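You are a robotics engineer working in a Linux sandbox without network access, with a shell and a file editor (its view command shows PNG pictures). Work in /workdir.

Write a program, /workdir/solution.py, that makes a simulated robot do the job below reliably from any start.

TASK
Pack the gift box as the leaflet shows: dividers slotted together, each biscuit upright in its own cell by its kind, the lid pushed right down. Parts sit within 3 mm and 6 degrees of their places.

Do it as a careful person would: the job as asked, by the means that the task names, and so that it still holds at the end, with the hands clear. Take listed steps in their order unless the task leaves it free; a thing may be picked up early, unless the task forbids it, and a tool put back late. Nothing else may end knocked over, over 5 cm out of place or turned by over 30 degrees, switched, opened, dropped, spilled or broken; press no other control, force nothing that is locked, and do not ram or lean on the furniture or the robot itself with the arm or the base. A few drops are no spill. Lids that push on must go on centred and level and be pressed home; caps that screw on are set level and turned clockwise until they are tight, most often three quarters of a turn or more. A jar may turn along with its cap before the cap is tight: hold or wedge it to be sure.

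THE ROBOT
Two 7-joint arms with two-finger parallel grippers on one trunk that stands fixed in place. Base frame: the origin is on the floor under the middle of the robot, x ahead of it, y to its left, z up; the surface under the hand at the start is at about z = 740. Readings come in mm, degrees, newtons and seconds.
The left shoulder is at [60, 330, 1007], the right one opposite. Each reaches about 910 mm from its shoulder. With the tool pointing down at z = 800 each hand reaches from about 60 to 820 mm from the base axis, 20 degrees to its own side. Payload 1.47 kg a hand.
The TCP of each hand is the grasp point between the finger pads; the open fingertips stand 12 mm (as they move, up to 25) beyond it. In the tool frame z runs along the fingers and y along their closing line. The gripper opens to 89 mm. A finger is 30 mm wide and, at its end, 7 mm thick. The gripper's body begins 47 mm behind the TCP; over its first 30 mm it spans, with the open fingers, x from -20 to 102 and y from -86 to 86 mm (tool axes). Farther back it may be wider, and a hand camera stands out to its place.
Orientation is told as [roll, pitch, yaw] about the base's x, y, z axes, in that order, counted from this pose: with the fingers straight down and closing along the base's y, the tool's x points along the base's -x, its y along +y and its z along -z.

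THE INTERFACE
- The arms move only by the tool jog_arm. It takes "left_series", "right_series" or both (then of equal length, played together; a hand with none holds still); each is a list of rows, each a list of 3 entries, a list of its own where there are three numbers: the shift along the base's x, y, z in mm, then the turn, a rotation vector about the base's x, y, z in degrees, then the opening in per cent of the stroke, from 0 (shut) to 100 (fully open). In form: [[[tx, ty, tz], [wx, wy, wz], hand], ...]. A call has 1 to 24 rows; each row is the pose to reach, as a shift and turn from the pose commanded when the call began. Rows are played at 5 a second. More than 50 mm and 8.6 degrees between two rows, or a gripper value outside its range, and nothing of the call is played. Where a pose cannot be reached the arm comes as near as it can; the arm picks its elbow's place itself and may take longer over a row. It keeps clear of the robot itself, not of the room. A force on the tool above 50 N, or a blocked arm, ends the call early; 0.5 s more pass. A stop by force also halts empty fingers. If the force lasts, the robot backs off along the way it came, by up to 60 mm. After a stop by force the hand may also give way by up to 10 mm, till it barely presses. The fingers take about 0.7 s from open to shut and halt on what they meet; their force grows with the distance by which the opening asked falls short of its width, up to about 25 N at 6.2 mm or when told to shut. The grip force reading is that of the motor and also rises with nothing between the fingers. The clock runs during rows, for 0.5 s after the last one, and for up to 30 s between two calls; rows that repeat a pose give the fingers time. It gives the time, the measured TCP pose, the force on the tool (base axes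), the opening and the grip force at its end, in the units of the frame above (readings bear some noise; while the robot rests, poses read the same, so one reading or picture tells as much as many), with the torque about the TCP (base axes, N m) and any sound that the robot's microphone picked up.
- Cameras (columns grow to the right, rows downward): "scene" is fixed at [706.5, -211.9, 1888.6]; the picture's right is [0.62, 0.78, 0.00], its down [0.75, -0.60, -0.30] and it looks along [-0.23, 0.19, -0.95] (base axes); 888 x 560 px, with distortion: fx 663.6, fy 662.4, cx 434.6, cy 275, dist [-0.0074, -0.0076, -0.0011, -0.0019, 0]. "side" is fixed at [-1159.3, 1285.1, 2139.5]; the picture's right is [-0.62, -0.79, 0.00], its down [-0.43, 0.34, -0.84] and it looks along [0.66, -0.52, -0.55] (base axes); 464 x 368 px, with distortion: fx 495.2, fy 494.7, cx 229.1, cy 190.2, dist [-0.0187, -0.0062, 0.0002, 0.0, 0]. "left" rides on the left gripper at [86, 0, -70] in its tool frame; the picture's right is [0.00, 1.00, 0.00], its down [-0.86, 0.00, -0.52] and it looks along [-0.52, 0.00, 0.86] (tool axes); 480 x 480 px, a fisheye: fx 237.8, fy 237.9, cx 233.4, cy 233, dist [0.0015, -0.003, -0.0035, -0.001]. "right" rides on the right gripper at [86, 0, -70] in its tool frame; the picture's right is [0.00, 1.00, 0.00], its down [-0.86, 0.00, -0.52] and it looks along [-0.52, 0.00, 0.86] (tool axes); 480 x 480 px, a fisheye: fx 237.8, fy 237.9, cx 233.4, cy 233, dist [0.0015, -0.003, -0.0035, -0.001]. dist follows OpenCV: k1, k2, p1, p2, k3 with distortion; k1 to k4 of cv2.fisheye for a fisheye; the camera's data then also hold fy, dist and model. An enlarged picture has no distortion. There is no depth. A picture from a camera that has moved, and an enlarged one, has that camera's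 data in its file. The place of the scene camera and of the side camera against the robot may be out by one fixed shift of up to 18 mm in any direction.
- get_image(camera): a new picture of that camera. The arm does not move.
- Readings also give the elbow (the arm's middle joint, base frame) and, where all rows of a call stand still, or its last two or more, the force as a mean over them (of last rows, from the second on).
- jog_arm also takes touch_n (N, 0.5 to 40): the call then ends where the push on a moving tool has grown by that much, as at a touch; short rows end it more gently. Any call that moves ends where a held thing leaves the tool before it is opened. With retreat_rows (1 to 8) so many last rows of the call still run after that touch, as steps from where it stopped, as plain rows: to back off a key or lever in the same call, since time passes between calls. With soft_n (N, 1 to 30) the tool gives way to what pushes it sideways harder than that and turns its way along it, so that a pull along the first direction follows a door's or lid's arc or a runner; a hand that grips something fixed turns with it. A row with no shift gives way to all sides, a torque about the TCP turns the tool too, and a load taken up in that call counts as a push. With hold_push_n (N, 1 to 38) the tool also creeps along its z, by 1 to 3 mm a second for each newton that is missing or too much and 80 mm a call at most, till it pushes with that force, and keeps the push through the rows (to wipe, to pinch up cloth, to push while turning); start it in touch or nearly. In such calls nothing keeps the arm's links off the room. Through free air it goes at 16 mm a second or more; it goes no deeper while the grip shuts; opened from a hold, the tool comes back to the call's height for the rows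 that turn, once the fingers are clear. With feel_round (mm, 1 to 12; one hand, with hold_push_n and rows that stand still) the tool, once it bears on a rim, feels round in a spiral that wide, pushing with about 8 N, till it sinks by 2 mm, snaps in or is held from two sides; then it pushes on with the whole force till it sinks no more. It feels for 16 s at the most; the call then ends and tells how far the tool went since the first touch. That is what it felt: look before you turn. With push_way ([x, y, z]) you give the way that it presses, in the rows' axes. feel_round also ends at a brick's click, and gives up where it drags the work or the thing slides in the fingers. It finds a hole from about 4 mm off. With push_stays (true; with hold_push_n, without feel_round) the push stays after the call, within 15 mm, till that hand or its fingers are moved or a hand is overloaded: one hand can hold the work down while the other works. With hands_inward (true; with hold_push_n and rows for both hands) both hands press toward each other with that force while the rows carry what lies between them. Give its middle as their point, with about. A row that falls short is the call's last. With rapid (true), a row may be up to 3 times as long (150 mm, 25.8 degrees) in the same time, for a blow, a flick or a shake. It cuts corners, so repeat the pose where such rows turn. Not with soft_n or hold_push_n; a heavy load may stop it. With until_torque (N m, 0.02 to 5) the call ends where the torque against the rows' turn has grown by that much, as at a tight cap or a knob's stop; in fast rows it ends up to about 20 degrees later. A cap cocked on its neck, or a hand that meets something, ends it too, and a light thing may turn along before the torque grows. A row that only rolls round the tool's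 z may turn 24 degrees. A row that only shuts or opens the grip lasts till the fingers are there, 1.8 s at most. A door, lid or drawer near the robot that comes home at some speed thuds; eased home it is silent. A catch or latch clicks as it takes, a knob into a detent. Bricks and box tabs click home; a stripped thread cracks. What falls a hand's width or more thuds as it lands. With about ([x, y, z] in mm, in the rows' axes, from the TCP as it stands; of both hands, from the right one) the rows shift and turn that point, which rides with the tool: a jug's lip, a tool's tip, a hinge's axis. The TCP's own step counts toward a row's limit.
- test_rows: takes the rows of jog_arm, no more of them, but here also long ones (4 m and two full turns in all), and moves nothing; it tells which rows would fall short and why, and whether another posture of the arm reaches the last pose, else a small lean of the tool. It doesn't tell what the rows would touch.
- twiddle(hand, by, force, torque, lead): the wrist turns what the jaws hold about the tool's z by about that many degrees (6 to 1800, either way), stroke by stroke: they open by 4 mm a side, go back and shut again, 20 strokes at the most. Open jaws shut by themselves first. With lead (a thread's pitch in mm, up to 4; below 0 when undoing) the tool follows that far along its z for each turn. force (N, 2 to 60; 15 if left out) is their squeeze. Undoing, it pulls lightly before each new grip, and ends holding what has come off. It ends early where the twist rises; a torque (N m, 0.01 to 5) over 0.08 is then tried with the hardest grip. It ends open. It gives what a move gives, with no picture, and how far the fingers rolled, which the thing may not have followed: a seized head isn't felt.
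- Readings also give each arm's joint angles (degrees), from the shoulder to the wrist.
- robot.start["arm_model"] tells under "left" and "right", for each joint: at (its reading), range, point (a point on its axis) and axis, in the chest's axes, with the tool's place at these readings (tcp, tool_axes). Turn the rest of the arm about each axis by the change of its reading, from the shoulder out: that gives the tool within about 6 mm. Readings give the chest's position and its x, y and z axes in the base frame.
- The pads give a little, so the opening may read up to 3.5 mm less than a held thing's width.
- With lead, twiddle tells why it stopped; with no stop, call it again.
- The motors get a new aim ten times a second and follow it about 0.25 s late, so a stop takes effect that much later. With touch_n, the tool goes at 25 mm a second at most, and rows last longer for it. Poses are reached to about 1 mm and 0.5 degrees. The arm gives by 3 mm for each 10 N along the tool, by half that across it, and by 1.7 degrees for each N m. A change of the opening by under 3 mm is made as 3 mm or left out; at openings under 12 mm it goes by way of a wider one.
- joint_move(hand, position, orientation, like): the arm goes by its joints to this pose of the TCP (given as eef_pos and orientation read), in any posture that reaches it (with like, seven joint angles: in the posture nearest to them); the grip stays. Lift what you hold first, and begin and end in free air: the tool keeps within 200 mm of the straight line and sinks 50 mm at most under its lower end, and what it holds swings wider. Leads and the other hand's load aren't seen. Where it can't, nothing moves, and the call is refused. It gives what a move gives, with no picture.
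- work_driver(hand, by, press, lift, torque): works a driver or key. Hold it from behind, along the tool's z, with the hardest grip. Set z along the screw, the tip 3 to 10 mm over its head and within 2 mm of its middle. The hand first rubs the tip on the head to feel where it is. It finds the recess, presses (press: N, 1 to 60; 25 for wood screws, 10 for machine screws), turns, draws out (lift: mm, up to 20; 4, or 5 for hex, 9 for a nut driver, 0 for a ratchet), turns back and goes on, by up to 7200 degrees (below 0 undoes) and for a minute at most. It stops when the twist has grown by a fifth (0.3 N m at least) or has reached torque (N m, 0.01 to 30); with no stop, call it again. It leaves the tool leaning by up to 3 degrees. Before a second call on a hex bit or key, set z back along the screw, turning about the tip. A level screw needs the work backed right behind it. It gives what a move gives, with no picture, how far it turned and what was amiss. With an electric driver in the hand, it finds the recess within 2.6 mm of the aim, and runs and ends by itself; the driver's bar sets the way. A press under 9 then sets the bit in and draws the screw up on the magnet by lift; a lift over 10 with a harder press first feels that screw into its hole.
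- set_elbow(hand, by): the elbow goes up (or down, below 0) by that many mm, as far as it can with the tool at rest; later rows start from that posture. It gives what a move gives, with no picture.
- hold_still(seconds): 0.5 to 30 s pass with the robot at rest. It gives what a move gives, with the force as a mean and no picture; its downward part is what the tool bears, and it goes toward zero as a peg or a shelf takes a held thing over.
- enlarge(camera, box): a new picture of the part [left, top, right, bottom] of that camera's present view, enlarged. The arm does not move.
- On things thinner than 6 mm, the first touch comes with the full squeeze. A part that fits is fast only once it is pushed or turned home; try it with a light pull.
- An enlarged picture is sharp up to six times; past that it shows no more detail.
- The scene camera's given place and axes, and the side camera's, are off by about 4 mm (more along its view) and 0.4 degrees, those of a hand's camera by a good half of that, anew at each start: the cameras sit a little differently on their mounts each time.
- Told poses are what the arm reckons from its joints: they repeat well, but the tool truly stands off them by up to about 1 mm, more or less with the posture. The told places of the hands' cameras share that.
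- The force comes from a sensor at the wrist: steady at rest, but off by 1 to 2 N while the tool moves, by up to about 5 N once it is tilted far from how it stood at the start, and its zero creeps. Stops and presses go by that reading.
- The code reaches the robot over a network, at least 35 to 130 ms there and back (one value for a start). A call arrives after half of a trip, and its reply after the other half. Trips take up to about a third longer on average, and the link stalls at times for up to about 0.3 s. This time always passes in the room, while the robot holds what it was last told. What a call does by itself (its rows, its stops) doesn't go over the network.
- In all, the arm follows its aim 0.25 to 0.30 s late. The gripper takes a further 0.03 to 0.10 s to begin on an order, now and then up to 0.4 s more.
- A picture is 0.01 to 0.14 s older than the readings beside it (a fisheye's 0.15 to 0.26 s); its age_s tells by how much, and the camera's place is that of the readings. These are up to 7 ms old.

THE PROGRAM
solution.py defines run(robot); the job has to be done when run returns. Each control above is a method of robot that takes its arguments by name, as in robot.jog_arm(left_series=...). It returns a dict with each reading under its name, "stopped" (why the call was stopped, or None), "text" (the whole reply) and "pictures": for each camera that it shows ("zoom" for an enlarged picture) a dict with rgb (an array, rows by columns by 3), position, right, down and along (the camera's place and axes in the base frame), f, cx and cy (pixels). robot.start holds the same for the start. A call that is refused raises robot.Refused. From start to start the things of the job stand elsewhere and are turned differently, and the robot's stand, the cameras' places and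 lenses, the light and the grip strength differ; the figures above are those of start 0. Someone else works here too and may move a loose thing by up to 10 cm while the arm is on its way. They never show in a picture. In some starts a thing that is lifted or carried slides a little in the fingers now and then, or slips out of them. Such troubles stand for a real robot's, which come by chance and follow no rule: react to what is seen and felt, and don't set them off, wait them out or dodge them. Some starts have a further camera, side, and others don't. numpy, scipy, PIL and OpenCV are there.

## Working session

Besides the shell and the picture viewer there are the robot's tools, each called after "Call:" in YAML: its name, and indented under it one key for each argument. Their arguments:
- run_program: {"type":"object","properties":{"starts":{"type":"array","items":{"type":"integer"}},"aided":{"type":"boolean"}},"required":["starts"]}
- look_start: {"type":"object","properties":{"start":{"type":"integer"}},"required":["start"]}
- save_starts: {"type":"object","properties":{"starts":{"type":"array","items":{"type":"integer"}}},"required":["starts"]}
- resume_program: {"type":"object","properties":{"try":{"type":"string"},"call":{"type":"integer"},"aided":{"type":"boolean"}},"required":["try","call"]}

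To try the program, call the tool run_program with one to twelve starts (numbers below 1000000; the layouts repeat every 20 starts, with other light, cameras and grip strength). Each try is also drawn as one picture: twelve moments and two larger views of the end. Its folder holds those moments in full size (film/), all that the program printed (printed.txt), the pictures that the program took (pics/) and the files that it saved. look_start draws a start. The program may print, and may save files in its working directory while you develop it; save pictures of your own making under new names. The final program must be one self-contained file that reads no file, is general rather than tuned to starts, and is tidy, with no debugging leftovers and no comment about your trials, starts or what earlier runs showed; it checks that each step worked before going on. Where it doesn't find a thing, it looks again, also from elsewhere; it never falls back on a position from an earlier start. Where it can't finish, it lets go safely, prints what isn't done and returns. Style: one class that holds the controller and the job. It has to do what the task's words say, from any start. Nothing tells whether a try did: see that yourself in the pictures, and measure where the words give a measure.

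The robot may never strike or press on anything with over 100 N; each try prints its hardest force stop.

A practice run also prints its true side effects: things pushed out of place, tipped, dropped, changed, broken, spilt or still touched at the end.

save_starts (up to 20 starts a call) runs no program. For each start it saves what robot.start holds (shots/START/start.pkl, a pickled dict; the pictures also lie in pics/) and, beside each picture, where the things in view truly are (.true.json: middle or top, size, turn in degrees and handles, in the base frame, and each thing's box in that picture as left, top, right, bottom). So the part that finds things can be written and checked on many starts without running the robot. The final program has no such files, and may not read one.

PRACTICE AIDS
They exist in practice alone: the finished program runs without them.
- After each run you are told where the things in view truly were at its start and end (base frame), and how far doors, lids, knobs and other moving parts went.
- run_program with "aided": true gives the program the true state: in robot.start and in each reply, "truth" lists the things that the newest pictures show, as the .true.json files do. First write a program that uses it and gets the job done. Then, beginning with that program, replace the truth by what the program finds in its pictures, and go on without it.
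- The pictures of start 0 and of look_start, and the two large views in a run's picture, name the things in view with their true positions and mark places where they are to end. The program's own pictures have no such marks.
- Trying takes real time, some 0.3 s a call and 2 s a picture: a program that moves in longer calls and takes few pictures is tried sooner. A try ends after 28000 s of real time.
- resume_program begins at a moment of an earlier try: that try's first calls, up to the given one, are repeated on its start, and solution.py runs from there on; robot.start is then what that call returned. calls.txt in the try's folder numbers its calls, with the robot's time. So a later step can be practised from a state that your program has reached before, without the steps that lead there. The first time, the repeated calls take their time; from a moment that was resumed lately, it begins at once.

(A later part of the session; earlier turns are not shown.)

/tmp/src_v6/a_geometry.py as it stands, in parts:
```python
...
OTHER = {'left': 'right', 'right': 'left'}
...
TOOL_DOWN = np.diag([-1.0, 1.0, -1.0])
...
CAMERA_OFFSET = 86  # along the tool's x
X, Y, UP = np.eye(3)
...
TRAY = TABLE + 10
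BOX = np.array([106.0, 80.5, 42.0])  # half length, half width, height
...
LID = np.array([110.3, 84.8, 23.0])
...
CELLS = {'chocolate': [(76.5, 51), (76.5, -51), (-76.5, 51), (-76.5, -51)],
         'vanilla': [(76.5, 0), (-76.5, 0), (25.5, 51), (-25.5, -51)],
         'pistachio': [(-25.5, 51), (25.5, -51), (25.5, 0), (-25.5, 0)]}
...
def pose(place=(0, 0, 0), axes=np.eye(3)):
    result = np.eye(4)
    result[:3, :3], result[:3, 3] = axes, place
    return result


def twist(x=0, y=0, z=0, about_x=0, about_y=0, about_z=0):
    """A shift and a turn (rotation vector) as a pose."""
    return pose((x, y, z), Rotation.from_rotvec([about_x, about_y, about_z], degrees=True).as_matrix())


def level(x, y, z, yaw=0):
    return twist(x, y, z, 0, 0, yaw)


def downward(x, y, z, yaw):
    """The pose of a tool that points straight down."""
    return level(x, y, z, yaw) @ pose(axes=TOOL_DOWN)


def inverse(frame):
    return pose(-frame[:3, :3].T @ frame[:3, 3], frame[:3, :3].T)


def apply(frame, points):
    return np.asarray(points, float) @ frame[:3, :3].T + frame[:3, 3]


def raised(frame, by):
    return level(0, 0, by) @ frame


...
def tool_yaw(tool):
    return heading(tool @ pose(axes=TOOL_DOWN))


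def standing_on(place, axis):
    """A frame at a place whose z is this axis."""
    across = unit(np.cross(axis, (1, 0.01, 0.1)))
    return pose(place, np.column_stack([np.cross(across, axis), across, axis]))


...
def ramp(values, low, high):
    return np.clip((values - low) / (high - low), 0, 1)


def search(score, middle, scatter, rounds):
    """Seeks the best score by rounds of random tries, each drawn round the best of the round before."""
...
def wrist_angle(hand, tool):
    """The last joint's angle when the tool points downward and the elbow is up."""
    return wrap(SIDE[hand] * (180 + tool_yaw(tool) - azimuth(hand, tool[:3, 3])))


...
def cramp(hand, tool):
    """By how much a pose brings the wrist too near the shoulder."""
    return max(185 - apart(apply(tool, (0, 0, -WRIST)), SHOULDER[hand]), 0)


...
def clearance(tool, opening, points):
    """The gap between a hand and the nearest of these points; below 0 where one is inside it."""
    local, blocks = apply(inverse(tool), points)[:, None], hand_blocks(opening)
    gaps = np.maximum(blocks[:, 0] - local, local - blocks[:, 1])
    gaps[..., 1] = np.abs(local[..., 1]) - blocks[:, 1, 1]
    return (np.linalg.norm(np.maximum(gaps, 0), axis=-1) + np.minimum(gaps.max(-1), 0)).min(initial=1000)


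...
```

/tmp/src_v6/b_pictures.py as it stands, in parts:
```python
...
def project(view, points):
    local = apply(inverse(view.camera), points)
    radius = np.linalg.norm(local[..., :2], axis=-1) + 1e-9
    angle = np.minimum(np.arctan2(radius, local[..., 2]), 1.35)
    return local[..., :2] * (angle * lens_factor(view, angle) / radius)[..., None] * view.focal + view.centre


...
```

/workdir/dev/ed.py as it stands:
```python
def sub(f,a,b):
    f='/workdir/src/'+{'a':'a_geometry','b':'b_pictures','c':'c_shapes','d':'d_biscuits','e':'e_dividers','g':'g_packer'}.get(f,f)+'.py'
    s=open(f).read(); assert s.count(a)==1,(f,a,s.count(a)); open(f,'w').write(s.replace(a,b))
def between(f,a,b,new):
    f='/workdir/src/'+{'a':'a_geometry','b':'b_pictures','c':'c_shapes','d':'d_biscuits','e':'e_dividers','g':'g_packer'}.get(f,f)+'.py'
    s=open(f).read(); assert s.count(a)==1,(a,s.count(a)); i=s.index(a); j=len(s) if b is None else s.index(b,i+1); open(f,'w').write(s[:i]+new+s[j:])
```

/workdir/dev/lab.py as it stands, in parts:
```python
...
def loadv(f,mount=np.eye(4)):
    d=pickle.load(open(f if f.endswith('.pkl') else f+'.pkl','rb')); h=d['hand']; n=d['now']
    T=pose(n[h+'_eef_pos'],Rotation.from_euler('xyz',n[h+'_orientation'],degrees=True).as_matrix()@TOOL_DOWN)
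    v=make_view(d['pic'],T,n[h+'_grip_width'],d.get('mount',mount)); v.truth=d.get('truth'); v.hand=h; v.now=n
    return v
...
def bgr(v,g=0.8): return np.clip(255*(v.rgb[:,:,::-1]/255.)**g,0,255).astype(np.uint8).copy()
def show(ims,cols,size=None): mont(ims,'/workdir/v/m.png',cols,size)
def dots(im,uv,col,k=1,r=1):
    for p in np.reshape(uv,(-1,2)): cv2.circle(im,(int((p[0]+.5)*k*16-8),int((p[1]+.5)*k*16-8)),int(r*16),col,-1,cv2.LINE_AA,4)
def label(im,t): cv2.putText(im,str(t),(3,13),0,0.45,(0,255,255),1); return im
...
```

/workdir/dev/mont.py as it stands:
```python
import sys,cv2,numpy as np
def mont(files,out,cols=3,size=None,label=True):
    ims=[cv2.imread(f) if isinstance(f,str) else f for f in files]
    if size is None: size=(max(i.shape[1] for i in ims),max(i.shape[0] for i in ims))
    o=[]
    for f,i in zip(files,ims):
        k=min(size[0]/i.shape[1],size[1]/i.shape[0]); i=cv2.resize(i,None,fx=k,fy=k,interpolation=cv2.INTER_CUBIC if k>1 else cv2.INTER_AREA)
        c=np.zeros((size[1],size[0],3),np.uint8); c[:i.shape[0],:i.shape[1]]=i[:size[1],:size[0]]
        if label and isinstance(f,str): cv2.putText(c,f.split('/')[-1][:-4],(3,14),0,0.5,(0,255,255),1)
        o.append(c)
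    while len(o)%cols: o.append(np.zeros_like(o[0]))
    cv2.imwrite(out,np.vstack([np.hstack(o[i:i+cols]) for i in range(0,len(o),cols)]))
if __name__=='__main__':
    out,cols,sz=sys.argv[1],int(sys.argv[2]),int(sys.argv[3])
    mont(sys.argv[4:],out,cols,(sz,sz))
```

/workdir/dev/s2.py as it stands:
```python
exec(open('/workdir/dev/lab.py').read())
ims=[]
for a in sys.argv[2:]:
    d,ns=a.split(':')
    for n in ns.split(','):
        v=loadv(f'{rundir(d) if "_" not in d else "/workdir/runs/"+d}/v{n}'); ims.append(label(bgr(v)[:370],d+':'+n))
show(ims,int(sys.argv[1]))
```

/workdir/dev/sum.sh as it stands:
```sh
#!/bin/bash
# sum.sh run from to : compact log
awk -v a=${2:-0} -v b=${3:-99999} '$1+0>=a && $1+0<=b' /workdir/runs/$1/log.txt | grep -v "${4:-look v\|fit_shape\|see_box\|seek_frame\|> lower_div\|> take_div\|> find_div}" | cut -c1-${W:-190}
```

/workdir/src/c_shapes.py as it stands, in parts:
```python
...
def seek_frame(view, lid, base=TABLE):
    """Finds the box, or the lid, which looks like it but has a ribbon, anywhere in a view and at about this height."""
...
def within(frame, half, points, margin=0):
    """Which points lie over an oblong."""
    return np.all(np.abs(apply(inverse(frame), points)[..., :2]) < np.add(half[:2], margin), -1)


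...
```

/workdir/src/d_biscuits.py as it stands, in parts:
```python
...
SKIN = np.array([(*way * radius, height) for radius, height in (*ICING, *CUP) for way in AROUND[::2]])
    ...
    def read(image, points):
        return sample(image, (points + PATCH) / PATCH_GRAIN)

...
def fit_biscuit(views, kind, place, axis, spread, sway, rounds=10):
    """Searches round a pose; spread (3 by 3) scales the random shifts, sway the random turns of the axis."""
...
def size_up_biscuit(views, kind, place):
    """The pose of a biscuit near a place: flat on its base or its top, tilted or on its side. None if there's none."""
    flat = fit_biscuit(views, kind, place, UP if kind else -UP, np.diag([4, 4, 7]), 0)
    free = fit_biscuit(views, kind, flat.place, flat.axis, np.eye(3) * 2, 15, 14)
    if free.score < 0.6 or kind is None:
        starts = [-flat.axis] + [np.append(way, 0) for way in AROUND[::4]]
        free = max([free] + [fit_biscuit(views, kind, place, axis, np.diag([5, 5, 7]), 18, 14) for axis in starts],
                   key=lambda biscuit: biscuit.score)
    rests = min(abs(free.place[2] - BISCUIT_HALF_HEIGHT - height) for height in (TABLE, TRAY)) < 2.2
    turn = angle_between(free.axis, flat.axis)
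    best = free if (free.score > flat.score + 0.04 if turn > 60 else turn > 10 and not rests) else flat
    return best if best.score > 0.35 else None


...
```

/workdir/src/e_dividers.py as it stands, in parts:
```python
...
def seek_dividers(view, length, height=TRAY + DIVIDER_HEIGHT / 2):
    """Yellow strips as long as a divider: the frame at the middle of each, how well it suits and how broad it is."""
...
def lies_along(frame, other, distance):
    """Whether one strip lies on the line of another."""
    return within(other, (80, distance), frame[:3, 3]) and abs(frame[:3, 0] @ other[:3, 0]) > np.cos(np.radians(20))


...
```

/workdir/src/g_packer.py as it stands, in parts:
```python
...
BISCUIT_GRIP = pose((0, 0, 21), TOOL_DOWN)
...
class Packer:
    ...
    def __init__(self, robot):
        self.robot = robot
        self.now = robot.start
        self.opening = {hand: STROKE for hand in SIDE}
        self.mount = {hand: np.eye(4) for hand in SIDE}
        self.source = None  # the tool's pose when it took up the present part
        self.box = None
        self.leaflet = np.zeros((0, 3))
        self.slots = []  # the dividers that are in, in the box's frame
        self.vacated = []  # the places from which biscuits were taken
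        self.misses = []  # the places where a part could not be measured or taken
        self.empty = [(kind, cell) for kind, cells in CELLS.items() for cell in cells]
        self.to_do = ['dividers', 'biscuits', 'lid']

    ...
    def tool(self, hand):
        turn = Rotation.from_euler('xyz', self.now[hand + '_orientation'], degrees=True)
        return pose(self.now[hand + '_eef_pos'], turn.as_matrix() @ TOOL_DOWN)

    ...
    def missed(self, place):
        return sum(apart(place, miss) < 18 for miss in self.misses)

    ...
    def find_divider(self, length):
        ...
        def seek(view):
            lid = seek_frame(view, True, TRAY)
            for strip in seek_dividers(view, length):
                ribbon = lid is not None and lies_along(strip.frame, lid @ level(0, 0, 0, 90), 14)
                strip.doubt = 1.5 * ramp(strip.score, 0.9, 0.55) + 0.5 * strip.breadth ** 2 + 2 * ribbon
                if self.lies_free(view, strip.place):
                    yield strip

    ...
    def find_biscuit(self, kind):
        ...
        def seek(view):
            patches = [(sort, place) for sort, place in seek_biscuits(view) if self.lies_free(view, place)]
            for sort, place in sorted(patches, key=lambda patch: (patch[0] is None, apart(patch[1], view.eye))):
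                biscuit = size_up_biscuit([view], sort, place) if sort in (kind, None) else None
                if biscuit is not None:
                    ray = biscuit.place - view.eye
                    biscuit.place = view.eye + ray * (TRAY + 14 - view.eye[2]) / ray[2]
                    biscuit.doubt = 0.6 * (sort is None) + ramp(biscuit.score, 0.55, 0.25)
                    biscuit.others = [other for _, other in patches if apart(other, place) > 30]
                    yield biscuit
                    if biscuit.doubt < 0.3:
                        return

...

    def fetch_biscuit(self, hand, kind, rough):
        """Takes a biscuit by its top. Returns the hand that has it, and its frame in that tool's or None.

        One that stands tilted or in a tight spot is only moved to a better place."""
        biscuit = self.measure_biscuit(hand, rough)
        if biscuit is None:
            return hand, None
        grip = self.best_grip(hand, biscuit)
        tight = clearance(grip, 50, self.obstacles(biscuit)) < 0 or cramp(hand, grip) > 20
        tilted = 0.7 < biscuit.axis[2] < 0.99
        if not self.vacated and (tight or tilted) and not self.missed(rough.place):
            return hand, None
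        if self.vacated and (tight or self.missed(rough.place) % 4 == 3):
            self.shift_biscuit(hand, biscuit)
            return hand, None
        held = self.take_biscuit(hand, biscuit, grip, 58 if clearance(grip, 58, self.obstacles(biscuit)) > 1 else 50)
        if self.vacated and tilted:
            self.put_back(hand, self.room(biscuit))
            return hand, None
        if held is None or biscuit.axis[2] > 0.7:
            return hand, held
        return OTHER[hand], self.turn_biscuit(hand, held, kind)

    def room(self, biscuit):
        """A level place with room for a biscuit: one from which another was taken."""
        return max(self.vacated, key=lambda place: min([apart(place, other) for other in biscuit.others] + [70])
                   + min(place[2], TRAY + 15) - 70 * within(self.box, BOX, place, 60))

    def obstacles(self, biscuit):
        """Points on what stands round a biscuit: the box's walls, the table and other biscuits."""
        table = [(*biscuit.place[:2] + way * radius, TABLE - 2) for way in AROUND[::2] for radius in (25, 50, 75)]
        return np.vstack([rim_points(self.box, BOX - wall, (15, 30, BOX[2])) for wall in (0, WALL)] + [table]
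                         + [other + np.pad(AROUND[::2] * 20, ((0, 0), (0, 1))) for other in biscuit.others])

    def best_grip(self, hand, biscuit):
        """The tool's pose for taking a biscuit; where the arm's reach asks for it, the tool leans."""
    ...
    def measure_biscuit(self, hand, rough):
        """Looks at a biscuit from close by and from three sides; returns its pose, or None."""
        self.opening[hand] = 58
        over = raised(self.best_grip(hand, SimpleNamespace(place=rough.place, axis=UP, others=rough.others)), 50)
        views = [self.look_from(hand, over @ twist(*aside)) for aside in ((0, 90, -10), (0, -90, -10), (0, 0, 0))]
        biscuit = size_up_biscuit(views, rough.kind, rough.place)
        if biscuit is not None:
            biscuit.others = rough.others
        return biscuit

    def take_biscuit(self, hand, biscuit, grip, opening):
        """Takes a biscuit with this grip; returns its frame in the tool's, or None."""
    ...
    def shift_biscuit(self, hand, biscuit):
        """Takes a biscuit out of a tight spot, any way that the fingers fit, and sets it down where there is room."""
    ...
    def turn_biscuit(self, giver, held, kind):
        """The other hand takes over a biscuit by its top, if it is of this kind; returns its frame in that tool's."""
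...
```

```bash
cd /workdir; grep -h "left the\|leaves\|no longer\|slip" runs/0{1,2}*/log.txt | cut -c1-200 | head -5; for r in runs/0{1,2}*; do [ -f $r/log.txt ] && grep -H "has left\|left the\|slip" $r/log.txt | cut -c1-110; done | sed 's/runs.//; s/.log.txt//' | head -80
```

```text
 613.6   call 72 left [396.9, 53.4, 817.2] [0.0, 0.0, 168.8] F [-0.1, -0.5, -0.1] M [0.08, -0.02, 0.0] w 29.6 stopped in row 3 (left hand): the held thing left the tool; the commanded pose is now the 
 631.8   call 86 left [347.2, 62.8, 816.7] [0.0, 0.1, 168.7] F [0.1, -0.8, 0.0] M [0.12, 0.01, 0.01] w 28.9 stopped in row 3 (left hand): the held thing left the tool; the commanded pose is now the me
 116.1   call 70 right [428.7, -240.8, 841.6] [0.1, 0.1, -89.9] F [-0.1, 0.1, 0.0] M [0.0, -0.01, 0.0] w 0.0 stopped in row 4 (right hand): the held thing left the tool; the commanded pose is now the 
 342.1   call 229 left [472.9, 91.8, 927.1] [0.0, 0.2, 135.0] F [0.0, -0.2, -0.4] M [0.03, -0.01, -0.01] w 34.4 stopped in row 4 (left hand): the held thing left the tool; the commanded pose is now th
1373.7   call 1004 left [383.9, 300.5, 841.8] [-0.3, 0.0, 80.5] F [0.5, 0.5, -0.1] M [-0.08, 0.09, -0.03] w 34.0 stopped in row 3 (left hand): the held thing left the tool; the commanded pose is now t
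020_start53: 613.6   call 72 left [396.9, 53.4, 817.2] [0.0, 0.0, 168.8] F [-0.1, -0.5, -0.1] M [
020_start53: 631.8   call 86 left [347.2, 62.8, 816.7] [0.0, 0.1, 168.7] F [0.1, -0.8, 0.0] M [0.
021_start44: 116.1   call 70 right [428.7, -240.8, 841.6] [0.1, 0.1, -89.9] F [-0.1, 0.1, 0.0] M 
021_start56: 342.1   call 229 left [472.9, 91.8, 927.1] [0.0, 0.2, 135.0] F [0.0, -0.2, -0.4] M [
021_start56:1373.7   call 1004 left [383.9, 300.5, 841.8] [-0.3, 0.0, 80.5] F [0.5, 0.5, -0.1] M 
021_start56:1460.7   call 1073 left [526.0, 216.8, 848.3] [0.1, 0.2, 118.3] F [0.3, 0.4, 0.1] M [
021_start56:1596.2   call 1171 left [468.2, 70.1, 841.3] [0.2, -0.3, 163.2] F [0.7, 0.2, 0.0] M [
022_start62: 632.8   call 401 left [566.5, 105.1, 823.9] [-24.9, 33.8, 11.5] F [-0.2, -0.2, 0.7] 
022_start70: 266.8   call 188 left [596.4, 422.5, 842.1] [-0.3, -0.2, 80.7] F [0.1, 0.3, 0.1] M [
022_start73:  86.7   call 54 right [254.5, -259.0, 842.0] [0.0, -0.3, -91.8] F [0.0, -0.2, 0.2] M
022_start77:  90.2   call 55 right [296.3, -358.6, 842.5] [0.1, -0.4, -85.2] F [-0.3, -0.5, 0.0] 
024_start120: 636.9   call 437 left [424.5, 246.3, 842.4] [0.0, 0.0, 80.3] F [-0.4, 0.7, -0.5] M 
024_start120: 660.4   call 456 left [593.0, 271.8, 841.7] [-0.2, -0.1, 80.5] F [0.0, 0.4, -0.4] M
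024_start122: 482.1   call 334 left [427.7, 255.0, 841.4] [-0.1, 0.0, 80.6] F [-0.1, -0.6, 0.5] M
024_start122: 528.1   call 374 left [426.6, 254.8, 841.8] [0.0, -0.1, 80.9] F [-0.2, -0.5, 0.4] M
024_start135: 164.0   call 107 right [382.9, -326.9, 842.4] [0.5, 0.0, -85.2] F [-0.9, 0.0, 0.1] 
024_start135: 248.0   call 159 right [345.2, -17.6, 998.1] [-39.0, 0.1, -179.9] F [-1.3, 0.3, 0.0
027_start153:  68.8   call 41 right [411.0, 11.9, 831.1] [-0.1, 0.1, -15.7] F [0.0, -0.6, 0.1] M 
027_start154: 103.0   call 59 right [480.2, 22.5, 833.4] [0.0, -0.3, -86.7] F [0.1, -0.5, 0.3] M 
027_start155: 212.5   call 128 right [474.4, -173.9, 836.5] [0.6, -0.2, -52.3] F [-0.7, -0.1, 0.1
027_start155: 396.4   call 246 right [452.8, -215.0, 777.0] [0.1, -0.1, -77.0] F [-0.2, 0.1, 0.6]
028_start153:  94.7   call 61 right [344.8, -167.3, 786.7] [0.2, -0.1, -174.0] F [-0.1, -0.6, 0.4
028_start155: 201.1   call 130 right [453.7, -239.8, 805.1] [0.0, 0.2, 179.8] F [-0.3, 0.1, -0.2]
029_start153: 388.2   call 248 right [371.7, -25.1, 833.4] [0.3, -0.2, -98.9] F [-0.1, 0.2, -0.2]
029_start153: 714.6   call 477 left [404.3, 165.6, 836.9] [0.4, -0.1, 81.8] F [0.0, -0.3, 0.3] M 
029_start154: 182.5   call 108 right [404.4, -211.0, 841.9] [0.4, 0.5, -86.9] F [0.0, -0.2, 0.4] 
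029_start155: 335.1   call 196 right [383.3, -325.9, 841.7] [1.6, -0.4, -85.6] F [0.0, 0.5, -0.4]
029_start155: 681.7   call 412 left [318.3, 253.6, 841.7] [-0.2, 0.2, 80.3] F [0.6, -0.3, 0.4] M 
029_start168: 842.8   call 498 left [434.1, 112.9, 838.5] [0.1, 0.0, 178.7] F [0.2, -0.3, 0.0] M 
029_start168: 887.5   call 530 left [431.0, 117.1, 839.2] [0.0, 0.0, 179.1] F [0.1, 0.0, 0.2] M [
029_start168: 911.0   call 546 left [431.7, 117.2, 839.5] [0.0, -0.2, 178.8] F [0.0, -0.5, 0.5] M
029_start168: 935.1   call 563 left [433.5, 117.5, 833.6] [-0.4, 0.1, 179.0] F [-0.1, -0.1, 0.3] 
029_start168: 961.2   call 581 left [432.0, 118.8, 840.3] [0.2, -0.1, 178.8] F [-0.2, -0.1, 0.2] 
```

View /workdir/start0/pics/000_scene.png

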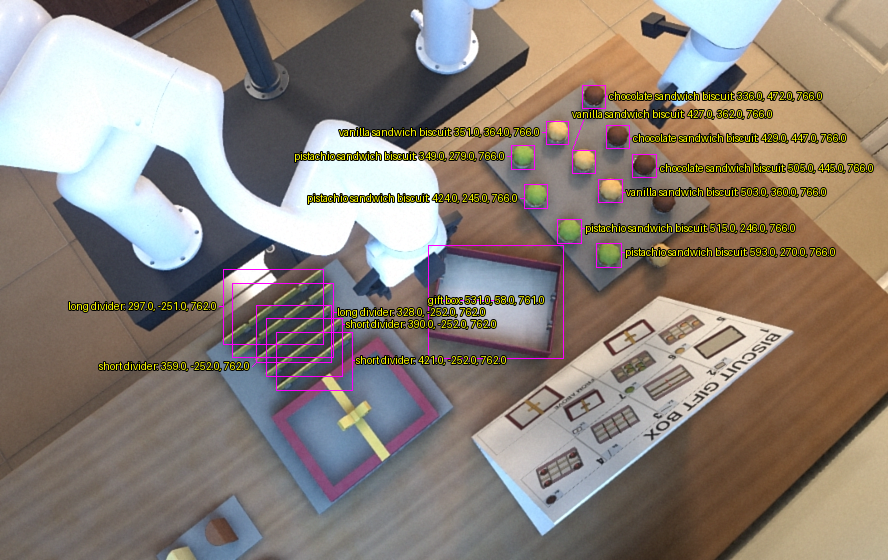

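```bash
cd /workdir; python3 dev/s2.py 4 029_start142:1,2 029_start147:1,2 029_start163:1,2 029_start168:1,2 029_start160:1,2 029_start155:1,2
```

```text
(no output)
```

View /workdir/v/m.png

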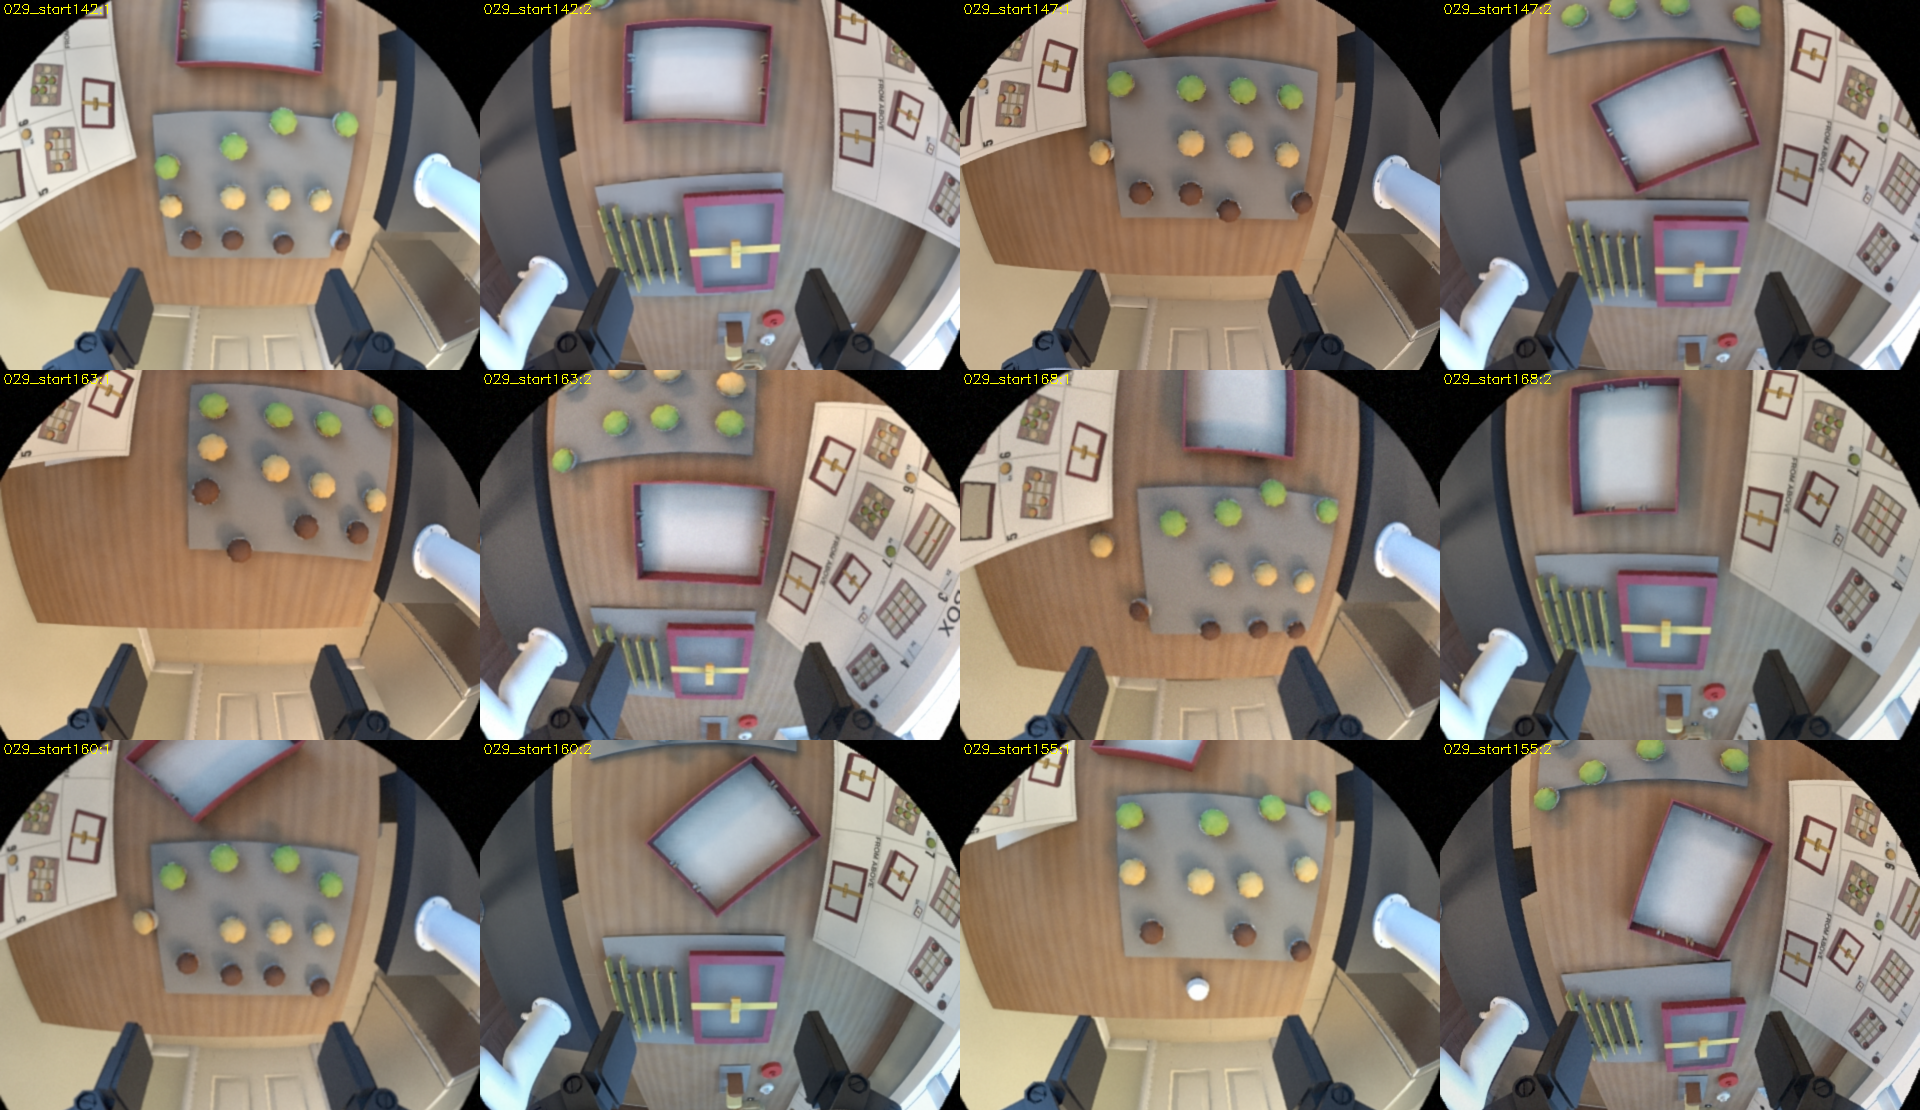

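```bash
cd /workdir; rm -rf /tmp/src_v7; cp -r src /tmp/src_v7; python3 - <<'E'
exec(open('dev/ed.py').read())
# the lid is remembered, and what lies on it is doubtful
sub('g',"""        self.box = None
""","""        self.box = None
        self.lid = None  # where the loose lid was last seen
""")
sub('g',"""            lid = seek_frame(view, True, TRAY)
            for strip in seek_dividers(view, length):
                ribbon = lid is not None and lies_along(strip.frame, lid @ level(0, 0, 0, 90), 14)
""","""            lid = seek_frame(view, True, TRAY)
            self.lid = self.lid if lid is None else lid
            for strip in seek_dividers(view, length):
                ribbon = self.lid is not None and lies_along(strip.frame, self.lid @ level(0, 0, 0, 90), 14)
""")
sub('g',"""                    biscuit.doubt = 0.6 * (sort is None) + ramp(biscuit.score, 0.55, 0.25)
""","""                    ribbon = self.lid is not None and within(self.lid, LID, biscuit.place, 10)
                    biscuit.doubt = 0.6 * (sort is None) + ramp(biscuit.score, 0.55, 0.25) + 6 * ribbon
""")
sub('d',"    return best if best.score > 0.35 else None","    return best if best.score > (0.35 if best is flat else 0.43) else None")
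sub('g','''        """Looks at a biscuit from close by and from three sides; returns its pose, or None."""
        self.opening[hand] = 58
        over = raised(self.best_grip(hand, SimpleNamespace(place=rough.place, axis=UP, others=rough.others)), 50)
''','''        """Looks at a biscuit from three sides, by the box's walls from straight above; returns its pose, or None."""
        self.opening[hand] = 58
        over = raised(self.best_grip(hand, SimpleNamespace(place=rough.place, axis=UP, others=rough.others)), 50)
        if within(self.box, BOX, rough.place, 45):
            over = raised(downward(*rough.place, tool_yaw(over)), 80) @ twist(-CAMERA_OFFSET)
''')
between('g',"    def fetch_biscuit(self","    def room(self",'''    def fetch_biscuit(self, hand, kind, rough):
        """Takes a biscuit by its top. Returns the hand that has it, and its frame in that tool's or None.

        One that stands tilted or in a tight spot is only moved to a better place."""
        biscuit = self.measure_biscuit(hand, rough)
        if biscuit is None:
            return hand, None
        grip = self.best_grip(hand, biscuit)
        tight = clearance(grip, 50, self.obstacles(biscuit)) < 0 or cramp(hand, grip) > 20 or abs(wrist_angle(hand, grip)) > 165
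        tilted = 0.7 < biscuit.axis[2] < 0.99
        if not self.vacated and (tight or tilted) and not self.missed(rough.place):
            return hand, None
        if self.vacated and (tight or self.missed(rough.place) % 4 == 3):
            self.shift_biscuit(hand, biscuit)
            return hand, None
        held = self.take_biscuit(hand, biscuit, grip, 58 if clearance(grip, 58, self.obstacles(biscuit)) > 1 else 50)
        if held is not None and self.vacated and tilted:
            self.set_aside(hand, biscuit, grip)
            return hand, None
        if held is None or biscuit.axis[2] > 0.7:
            return hand, held
        return OTHER[hand], self.turn_biscuit(hand, held, biscuit.kind, kind)

''')
E
grep -n "def room" -A6 src/g_packer.py; W=220 dev/sum.sh 029_start163 0 9999 "look v\|fit_shape\|see_box" | grep -n "turn_bis\|meet\|pass_over" | head; ls runs/029_start163 | head -3
```

```text
584:    def room(self, biscuit):
585-        """A level place with room for a biscuit: one from which another was taken."""
586-        return max(self.vacated, key=lambda place: min([apart(place, other) for other in biscuit.others] + [70])
587-                   + min(place[2], TRAY + 15) - 70 * within(self.box, BOX, place, 60))
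588-
589-    def obstacles(self, biscuit):
590-        """Points on what stands round a biscuit: the box's walls, the table and other biscuits."""
216: 367.5   call 237 left [122.3, 452.9, 919.1] [0.0, 14.5, 89.6] F [0.0, -0.1, 0.2] M [0.01, 0.01, 0.01] w 58.4  left hand out of reach, approached as far as the arm can: row 1 (row 1: the arm would meet
219: 370.3   call 240 left [121.2, 452.0, 929.3] [0.0, 14.5, 89.6] F [0.0, -0.1, 0.1] M [0.0, 0.02, -0.01] w 58.4  left hand out of reach, approached as far as the arm can: row 1 (row 1: the arm would meet
245: 432.3 > turn_biscuit left T(-0.6 0.0 17.2|0.0 t81.1) chocolate
246: 432.3 > meet left T(-0.6 0.0 17.2|0.0 t81.1) [T(0.0 0.0 21.0|90.0 t0.0) T(0.0 0.0 21.0|-90.0 t0.0)] 58
247: 443.8 < meet = T(0.0 0.0 21.0|-90.0 t0.0)
249: 449.4 > pass_over left T(398.9 -0.1 978.7|-89.6 t49.6) True
250: 459.4 < pass_over = T(-0.5 0.0 21.5|-90.0 t0.4)
251: 459.4 < turn_biscuit = T(-0.5 0.0 21.5|-90.0 t0.4)
442: 799.4 > turn_biscuit left T(0.8 0.0 16.4|0.0 t55.4) pistachio
443: 799.4 > meet left T(0.8 0.0 16.4|0.0 t55.4) [T(0.0 0.0 21.0|90.0 t0.0) T(0.0 0.0 21.0|-90.0 t0.0)] 58
calls.txt
film
film.png
```

```bash
cd /workdir; W=200 dev/sum.sh 029_start163 335 480 "fit_shape\|see_box\|seek_biscuits" | cut -c1-200; echo; W=200 dev/sum.sh 029_start163 780 850 "fit_shape\|see_box\|seek_biscuits"
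```

```text
 337.6   look v64 call 223 left T(557.9 -109.5 836.0|87.1 t0.2) w 41.3 J3 15 HELD chocolate [-1.5 -0.1 22. ] yaw -3.1 tilt 1 F 8.3
 338.8   call 225 left [558.3, -109.3, 807.1] [-0.2, -0.3, 87.2] F [-0.1, -0.1, -0.1] M [0.0, 0.0, 0.0] w 41.3 
 343.1 < place_biscuit = None
 344.8   look v65 call 229 left T(487.5 0.2 929.8|87.2 t0.3) w 46.5 J3 18
 344.8   seated_biscuit [v65] chocolate [ 557.3 -109.7  760. ] = [ 558.8 -108.2  760. ]
 344.8   seated_biscuit [v65] chocolate [562.5  -7.8 760. ] = None
 344.8 > find_biscuit chocolate
 347.6   look v66 call 231 left T(469.8 326.2 1060.8|89.8 t0.1) w 46.5 J3 -1
 347.6   size_up_biscuit [v66] chocolate [219.6 230.6 768. ] = None
 347.6   size_up_biscuit [v66] chocolate [189.6 292.6 768. ] = None
 347.6   size_up_biscuit [v66] chocolate [189.6 336.6 768. ] = None
 347.6   size_up_biscuit [v66] chocolate [193.6 430.6 768. ] = B(chocolate [189.8 416.5 770.4] t127 s0.39)
 358.7   look v67 call 233 left T(662.6 404.3 1059.8|60.0 t0.1) w 46.5 J3 -4
 358.7   size_up_biscuit [v67] None [832.7 166.  768. ] = None
 358.7 < find_biscuit = [left B(chocolate [184.9 419.7 764. ] t127 s0.39)]
 358.7 > fetch_biscuit left chocolate B(chocolate [184.9 419.7 764. ] t127 s0.39)
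 358.7 > measure_biscuit left B(chocolate [184.9 419.7 764. ] t127 s0.39)
 358.7   call 234 left [125.2, 452.6, 851.5] [0.1, 14.4, 89.1] F [0.0, -0.2, 0.0] M [0.01, 0.02, -0.01] w 58.4  left hand out of reach, approached as far as the arm can: row 14 (row 14: the arm would 
 366.7 > lift_elbow left T(124.8 452.7 930.1|89.6 t14.4)
 367.5 < lift_elbow = True
 367.5   call 237 left [122.3, 452.9, 919.1] [0.0, 14.5, 89.6] F [0.0, -0.1, 0.2] M [0.01, 0.01, 0.01] w 58.4  left hand out of reach, approached as far as the arm can: row 1 (row 1: the arm would mee
 369.4 > lift_elbow left T(122.1 452.4 930.5|89.6 t14.4)
 370.3 < lift_elbow = True
 370.3   call 240 left [121.2, 452.0, 929.3] [0.0, 14.5, 89.6] F [0.0, -0.1, 0.1] M [0.0, 0.02, -0.01] w 58.4  left hand out of reach, approached as far as the arm can: row 1 (row 1: the arm would mee
 371.1 > lift_elbow left T(121.2 452.0 929.3|89.6 t14.5)
 371.1 < lift_elbow = False
 371.1   look v68 call 242 left T(121.2 452.0 929.3|89.6 t14.5) w 58.4 J3 -20
 373.0   look v69 call 244 left T(275.3 428.8 843.5|90.6 t14.9) w 58.4 J3 -10
 374.5   look v70 call 246 left T(184.9 425.2 834.4|90.6 t14.9) w 58.4 J3 -14
 374.5   size_up_biscuit [v68 v69 v70] chocolate [184.9 419.7 764. ] = None
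 374.5 < measure_biscuit = None
 374.5 < fetch_biscuit = [left None]
 385.0   look v71 call 249 left T(538.0 -57.7 929.7|-2.8 t0.2) w 58.4 J3 26
 385.0   seated_biscuit [v71] chocolate [563.5  -7.6 760. ] = None
 385.0 > clear_box left v65
 388.3   look v72 call 251 left T(488.2 0.3 930.3|87.2 t0.1) w 58.4 J3 15
 388.3   seek_change v65 v72 = None
 388.3 < clear_box = None
 388.3 > find_biscuit chocolate
 390.9   look v73 call 253 left T(470.0 326.3 1059.5|89.7 t0.4) w 58.4 J3 -4
 390.9   size_up_biscuit [v73] chocolate [220.2 230.9 768. ] = None
 395.8   look v74 call 255 left T(663.4 404.5 1060.8|60.3 t0.1) w 58.4 J3 -7
 395.8   size_up_biscuit [v74] None [833.9 165.8 768. ] = None
 401.4   look v75 call 257 left T(311.5 461.1 1059.7|109.7 t0.1) w 58.4 J3 -11
 404.7   look v76 call 259 left T(499.5 144.9 1060.2|89.9 t0.3) w 58.4 J3 15
 404.7   size_up_biscuit [v76] chocolate [519.4  31.3 768. ] = B(chocolate [511.7  47.5 764.5] t74 s0.62)
 404.7 < find_biscuit = [left B(chocolate [511.7  47.5 764. ] t74 s0.62)]
 404.7 > fetch_biscuit left chocolate B(chocolate [511.7  47.5 764. ] t74 s0.62)
 404.7 > measure_biscuit left B(chocolate [511.7  47.5 764. ] t74 s0.62)
 409.5   look v77 call 261 left T(421.4 47.0 844.3|90.5 t0.4) w 58.4 J3 22
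 411.7   look v78 call 263 left T(602.1 48.5 845.5|90.7 t0.0) w 58.4 J3 16
 413.3   look v79 call 265 left T(511.5 48.0 834.8|90.7 t0.1) w 58.4 J3 19
 413.3   size_up_biscuit [v77 v78 v79] chocolate [511.7  47.5 764. ] = B(chocolate [511.3  46.2 760.9] t81 s0.53)
 413.3 < measure_biscuit = B(chocolate [511.3  46.2 760.9] t81 s0.53)
 413.3 > take_biscuit left B(chocolate [511.3  46.2 760.9] t81 s0.53) T(510.3 51.3 777.1|-78.3 t17.8) 50
 426.3   call 269 left [510.4, 52.2, 776.8] [-0.3, -17.8, -78.2] F [-0.1, 0.4, 0.0] M [0.0, 0.02, -0.02] w 50.4 
 432.3 < take_biscuit = T(-0.6 0.0 17.2|0.0 t81.1)
 432.3 > turn_biscuit left T(-0.6 0.0 17.2|0.0 t81.1) chocolate
 432.3 > meet left T(-0.6 0.0 17.2|0.0 t81.1) [T(0.0 0.0 21.0|90.0 t0.0) T(0.0 0.0 21.0|-90.0 t0.0)] 58
 443.8 < meet = T(0.0 0.0 21.0|-90.0 t0.0)
 443.8   look v80 call 278 right T(400.3 -50.5 1022.9|-179.7 t49.5) w 57.7 J3 23
 445.3   call 280 right [399.5, -16.1, 992.7] [-49.9, 0.0, -179.4] F [0.6, 0.0, -0.2] M [0.03, 0.05, 0.06] w 57.7 
 449.4 > pass_over left T(398.9 -0.1 978.7|-89.6 t49.6) True
 459.4 < pass_over = T(-0.5 0.0 21.5|-90.0 t0.4)
 459.4 < turn_biscuit = T(-0.5 0.0 21.5|-90.0 t0.4)
 459.4 < fetch_biscuit = [right T(-0.5 0.0 21.5|-90.0 t0.4)]
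 459.4 > place_biscuit right [-76.50 -51] T(-0.5 0.0 21.5|-90.0 t0.4)
 463.7   look v81 call 288 right T(562.7 -7.1 836.7|-92.8 t0.3) w 40.2 J3 25 HELD chocolate [ 0.2  0.3 21.7] yaw 76.8 tilt 7 F 5.9
 464.9   call 290 right [562.7, -7.9, 807.4] [-0.5, -0.5, -93.3] F [-0.1, -0.8, 0.3] M [0.12, -0.02, -0.01] w 40.2 
 469.2 < place_biscuit = None
 475.1   look v82 call 295 left T(486.5 -0.4 930.6|87.2 t0.0) w 56.7 J3 -52
 475.1   seated_biscuit [v82] chocolate [563.1 -10.1 760. ] = [563.5 -11.1 760. ]
 475.1 > find_biscuit vanilla
 478.7   look v83 call 297 left T(470.7 326.1 1060.2|89.7 t0.2) w 56.7 J3 -56
 478.7 > lift_elbow left T(470.7 326.1 1060.2|89.7 t0.2)

 780.5   look v143 call 508 left T(606.3 198.2 845.2|50.6 t0.0) w 58.4 J3 15
 782.0   look v144 call 510 left T(537.8 255.6 834.5|50.7 t0.1) w 58.4 J3 15
 782.0   size_up_biscuit [v142 v143 v144] None [537.3 255.5 764. ] = B(None [535.6 253.7 769.7] t129 s0.73)
 782.0 < measure_biscuit = B(None [535.6 253.7 769.7] t129 s0.73)
 782.0 > take_biscuit left B(None [535.6 253.7 769.7] t129 s0.73) T(538.1 269.9 774.4|80.4 t74.1) 58
 792.2   call 513 left [538.1, 270.2, 774.7] [-1.8, 73.7, 79.3] F [0.3, 0.0, -0.1] M [-0.04, 0.03, -0.07] w 58.4 
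 799.4 < take_biscuit = T(0.8 0.0 16.4|0.0 t55.4)
 799.4 > turn_biscuit left T(0.8 0.0 16.4|0.0 t55.4) pistachio
 799.4 > meet left T(0.8 0.0 16.4|0.0 t55.4) [T(0.0 0.0 21.0|90.0 t0.0) T(0.0 0.0 21.0|-90.0 t0.0)] 58
 814.5 < meet = T(0.0 0.0 21.0|-90.0 t0.0)
 814.5   look v145 call 523 right T(401.8 -33.1 1040.2|179.7 t28.4) w 58.1 J3 42
 816.2 > pass_over left T(397.4 1.6 976.4|-89.6 t27.1) False
 822.7 < pass_over = None
 822.7 < turn_biscuit = None
 822.7 < fetch_biscuit = [right None]
 831.8   call 530 left [538.4, 268.8, 774.1] [-1.4, 73.6, 79.7] F [0.4, -0.2, 0.6] M [-0.04, 0.02, -0.06] w 40.2 stopped in row 15 (left hand): the force on the tool changed by as much as was asked; t
 842.5   look v146 call 534 left T(539.1 -58.9 930.5|-2.9 t0.1) w 52.1 J3 -107
 842.5   seated_biscuit [v146] pistachio [510.  -57.2 760. ] = None
 842.5 > clear_box left v130
 843.9   look v147 call 536 left T(539.3 -58.6 930.4|-2.8 t0.1) w 52.1 J3 -107
 843.9   seek_change v130 v147 = None
 843.9 < clear_box = None
 843.9 > find_biscuit pistachio
 847.4   look v148 call 538 left T(469.7 326.2 1059.1|90.1 t0.3) w 52.1 J3 -61
 847.4 > lift_elbow left T(469.7 326.2 1059.1|90.1 t0.3)
 849.8 < lift_elbow = True
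 849.8   size_up_biscuit [v148] None [536.1 247.8 768. ] = B(None [531.1 253.7 785.5] t128 s0.65)
```

```bash
cd /workdir; cat > dev/ho.py <<'E'
exec(open('/workdir/dev/lab.py').read())
import re,os
ims=[]
for r in sorted(sum([glob.glob('/workdir/runs/%s_*'%a) for a in sys.argv[1:]],[])):
    if not os.path.exists(r+'/log.txt'): continue
    L_=open(r+'/log.txt').read().split('\n'); cnt=0
    for i,l in enumerate(L_):
        if '> turn_biscuit' in l and cnt<2:
            m=[re.search(r'look v(\d+)',x) for x in L_[i:i+8]]; m=[x for x in m if x]
            if not m: continue
            cnt+=1
            v=loadv(f'{r}/v{m[0][1]}'); part=v.tool@twist(z=45)@inverse(BISCUIT_GRIP) if 0 else v.tool@twist(z=45)@inverse(pose((0,0,21),TOOL_DOWN))
            fits=[fit_biscuit([v],s,part[:3,3],part[:3,2],np.diag([2,2,0])@part[:3,:3].T,0) for s in CELLS]
            b=max(fits,key=lambda b:b.score)
            print(r[14:],m[0][1],l.split()[-1],[round(f.score,2) for f in fits],apply(inverse(part),b.place).round(1))
            im=bgr(v); dots(im,project(v,apply(standing_on(b.place,b.axis),SKIN)),(255,0,0),1,0.6); ims.append(label(cv2.resize(im[170:370,135:335],(300,300)),r[14:]))
show(ims[:18],6)
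E
python3 dev/ho.py 022 023 024 025 026 027 028 029
```

```text
022_start75 75 chocolate [np.float64(0.67), np.float64(0.08), np.float64(0.11)] [ 0.3 -1.1  0. ]
024_start120 82 vanilla [np.float64(0.08), np.float64(0.7), np.float64(0.08)] [-1.7  1.9 -0. ]
024_start121 116 vanilla [np.float64(0.05), np.float64(0.73), np.float64(0.07)] [ 1.4  0.1 -0. ]
024_start121 128 vanilla [np.float64(0.05), np.float64(0.71), np.float64(0.07)] [2.4 0.9 0. ]
024_start126 108 pistachio [np.float64(0.08), np.float64(0.24), np.float64(0.89)] [-2.5  0.3  0. ]
024_start126 116 pistachio [np.float64(0.1), np.float64(0.23), np.float64(0.92)] [-1.9  0.6  0. ]
024_start128 140 pistachio [np.float64(0.1), np.float64(0.23), np.float64(0.95)] [ 1.   0.1 -0. ]
029_start153 280 vanilla [np.float64(0.08), np.float64(0.82), np.float64(0.06)] [-3.2 -2.8  0. ]
029_start155 92 chocolate [np.float64(0.75), np.float64(0.08), np.float64(0.09)] [-0.8  0.5 -0. ]
029_start160 121 vanilla [np.float64(0.05), np.float64(0.65), np.float64(0.05)] [ 1.1 -0.   0. ]
029_start163 80 chocolate [np.float64(0.6), np.float64(0.06), np.float64(0.06)] [ 0.7  0.9 -0. ]
029_start163 145 pistachio [np.float64(0.04), np.float64(0.26), np.float64(0.66)] [ 0.4 -0.   0. ]
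029_start168 105 vanilla [np.float64(0.05), np.float64(0.72), np.float64(0.05)] [-0.5 -0.2 -0. ]
```

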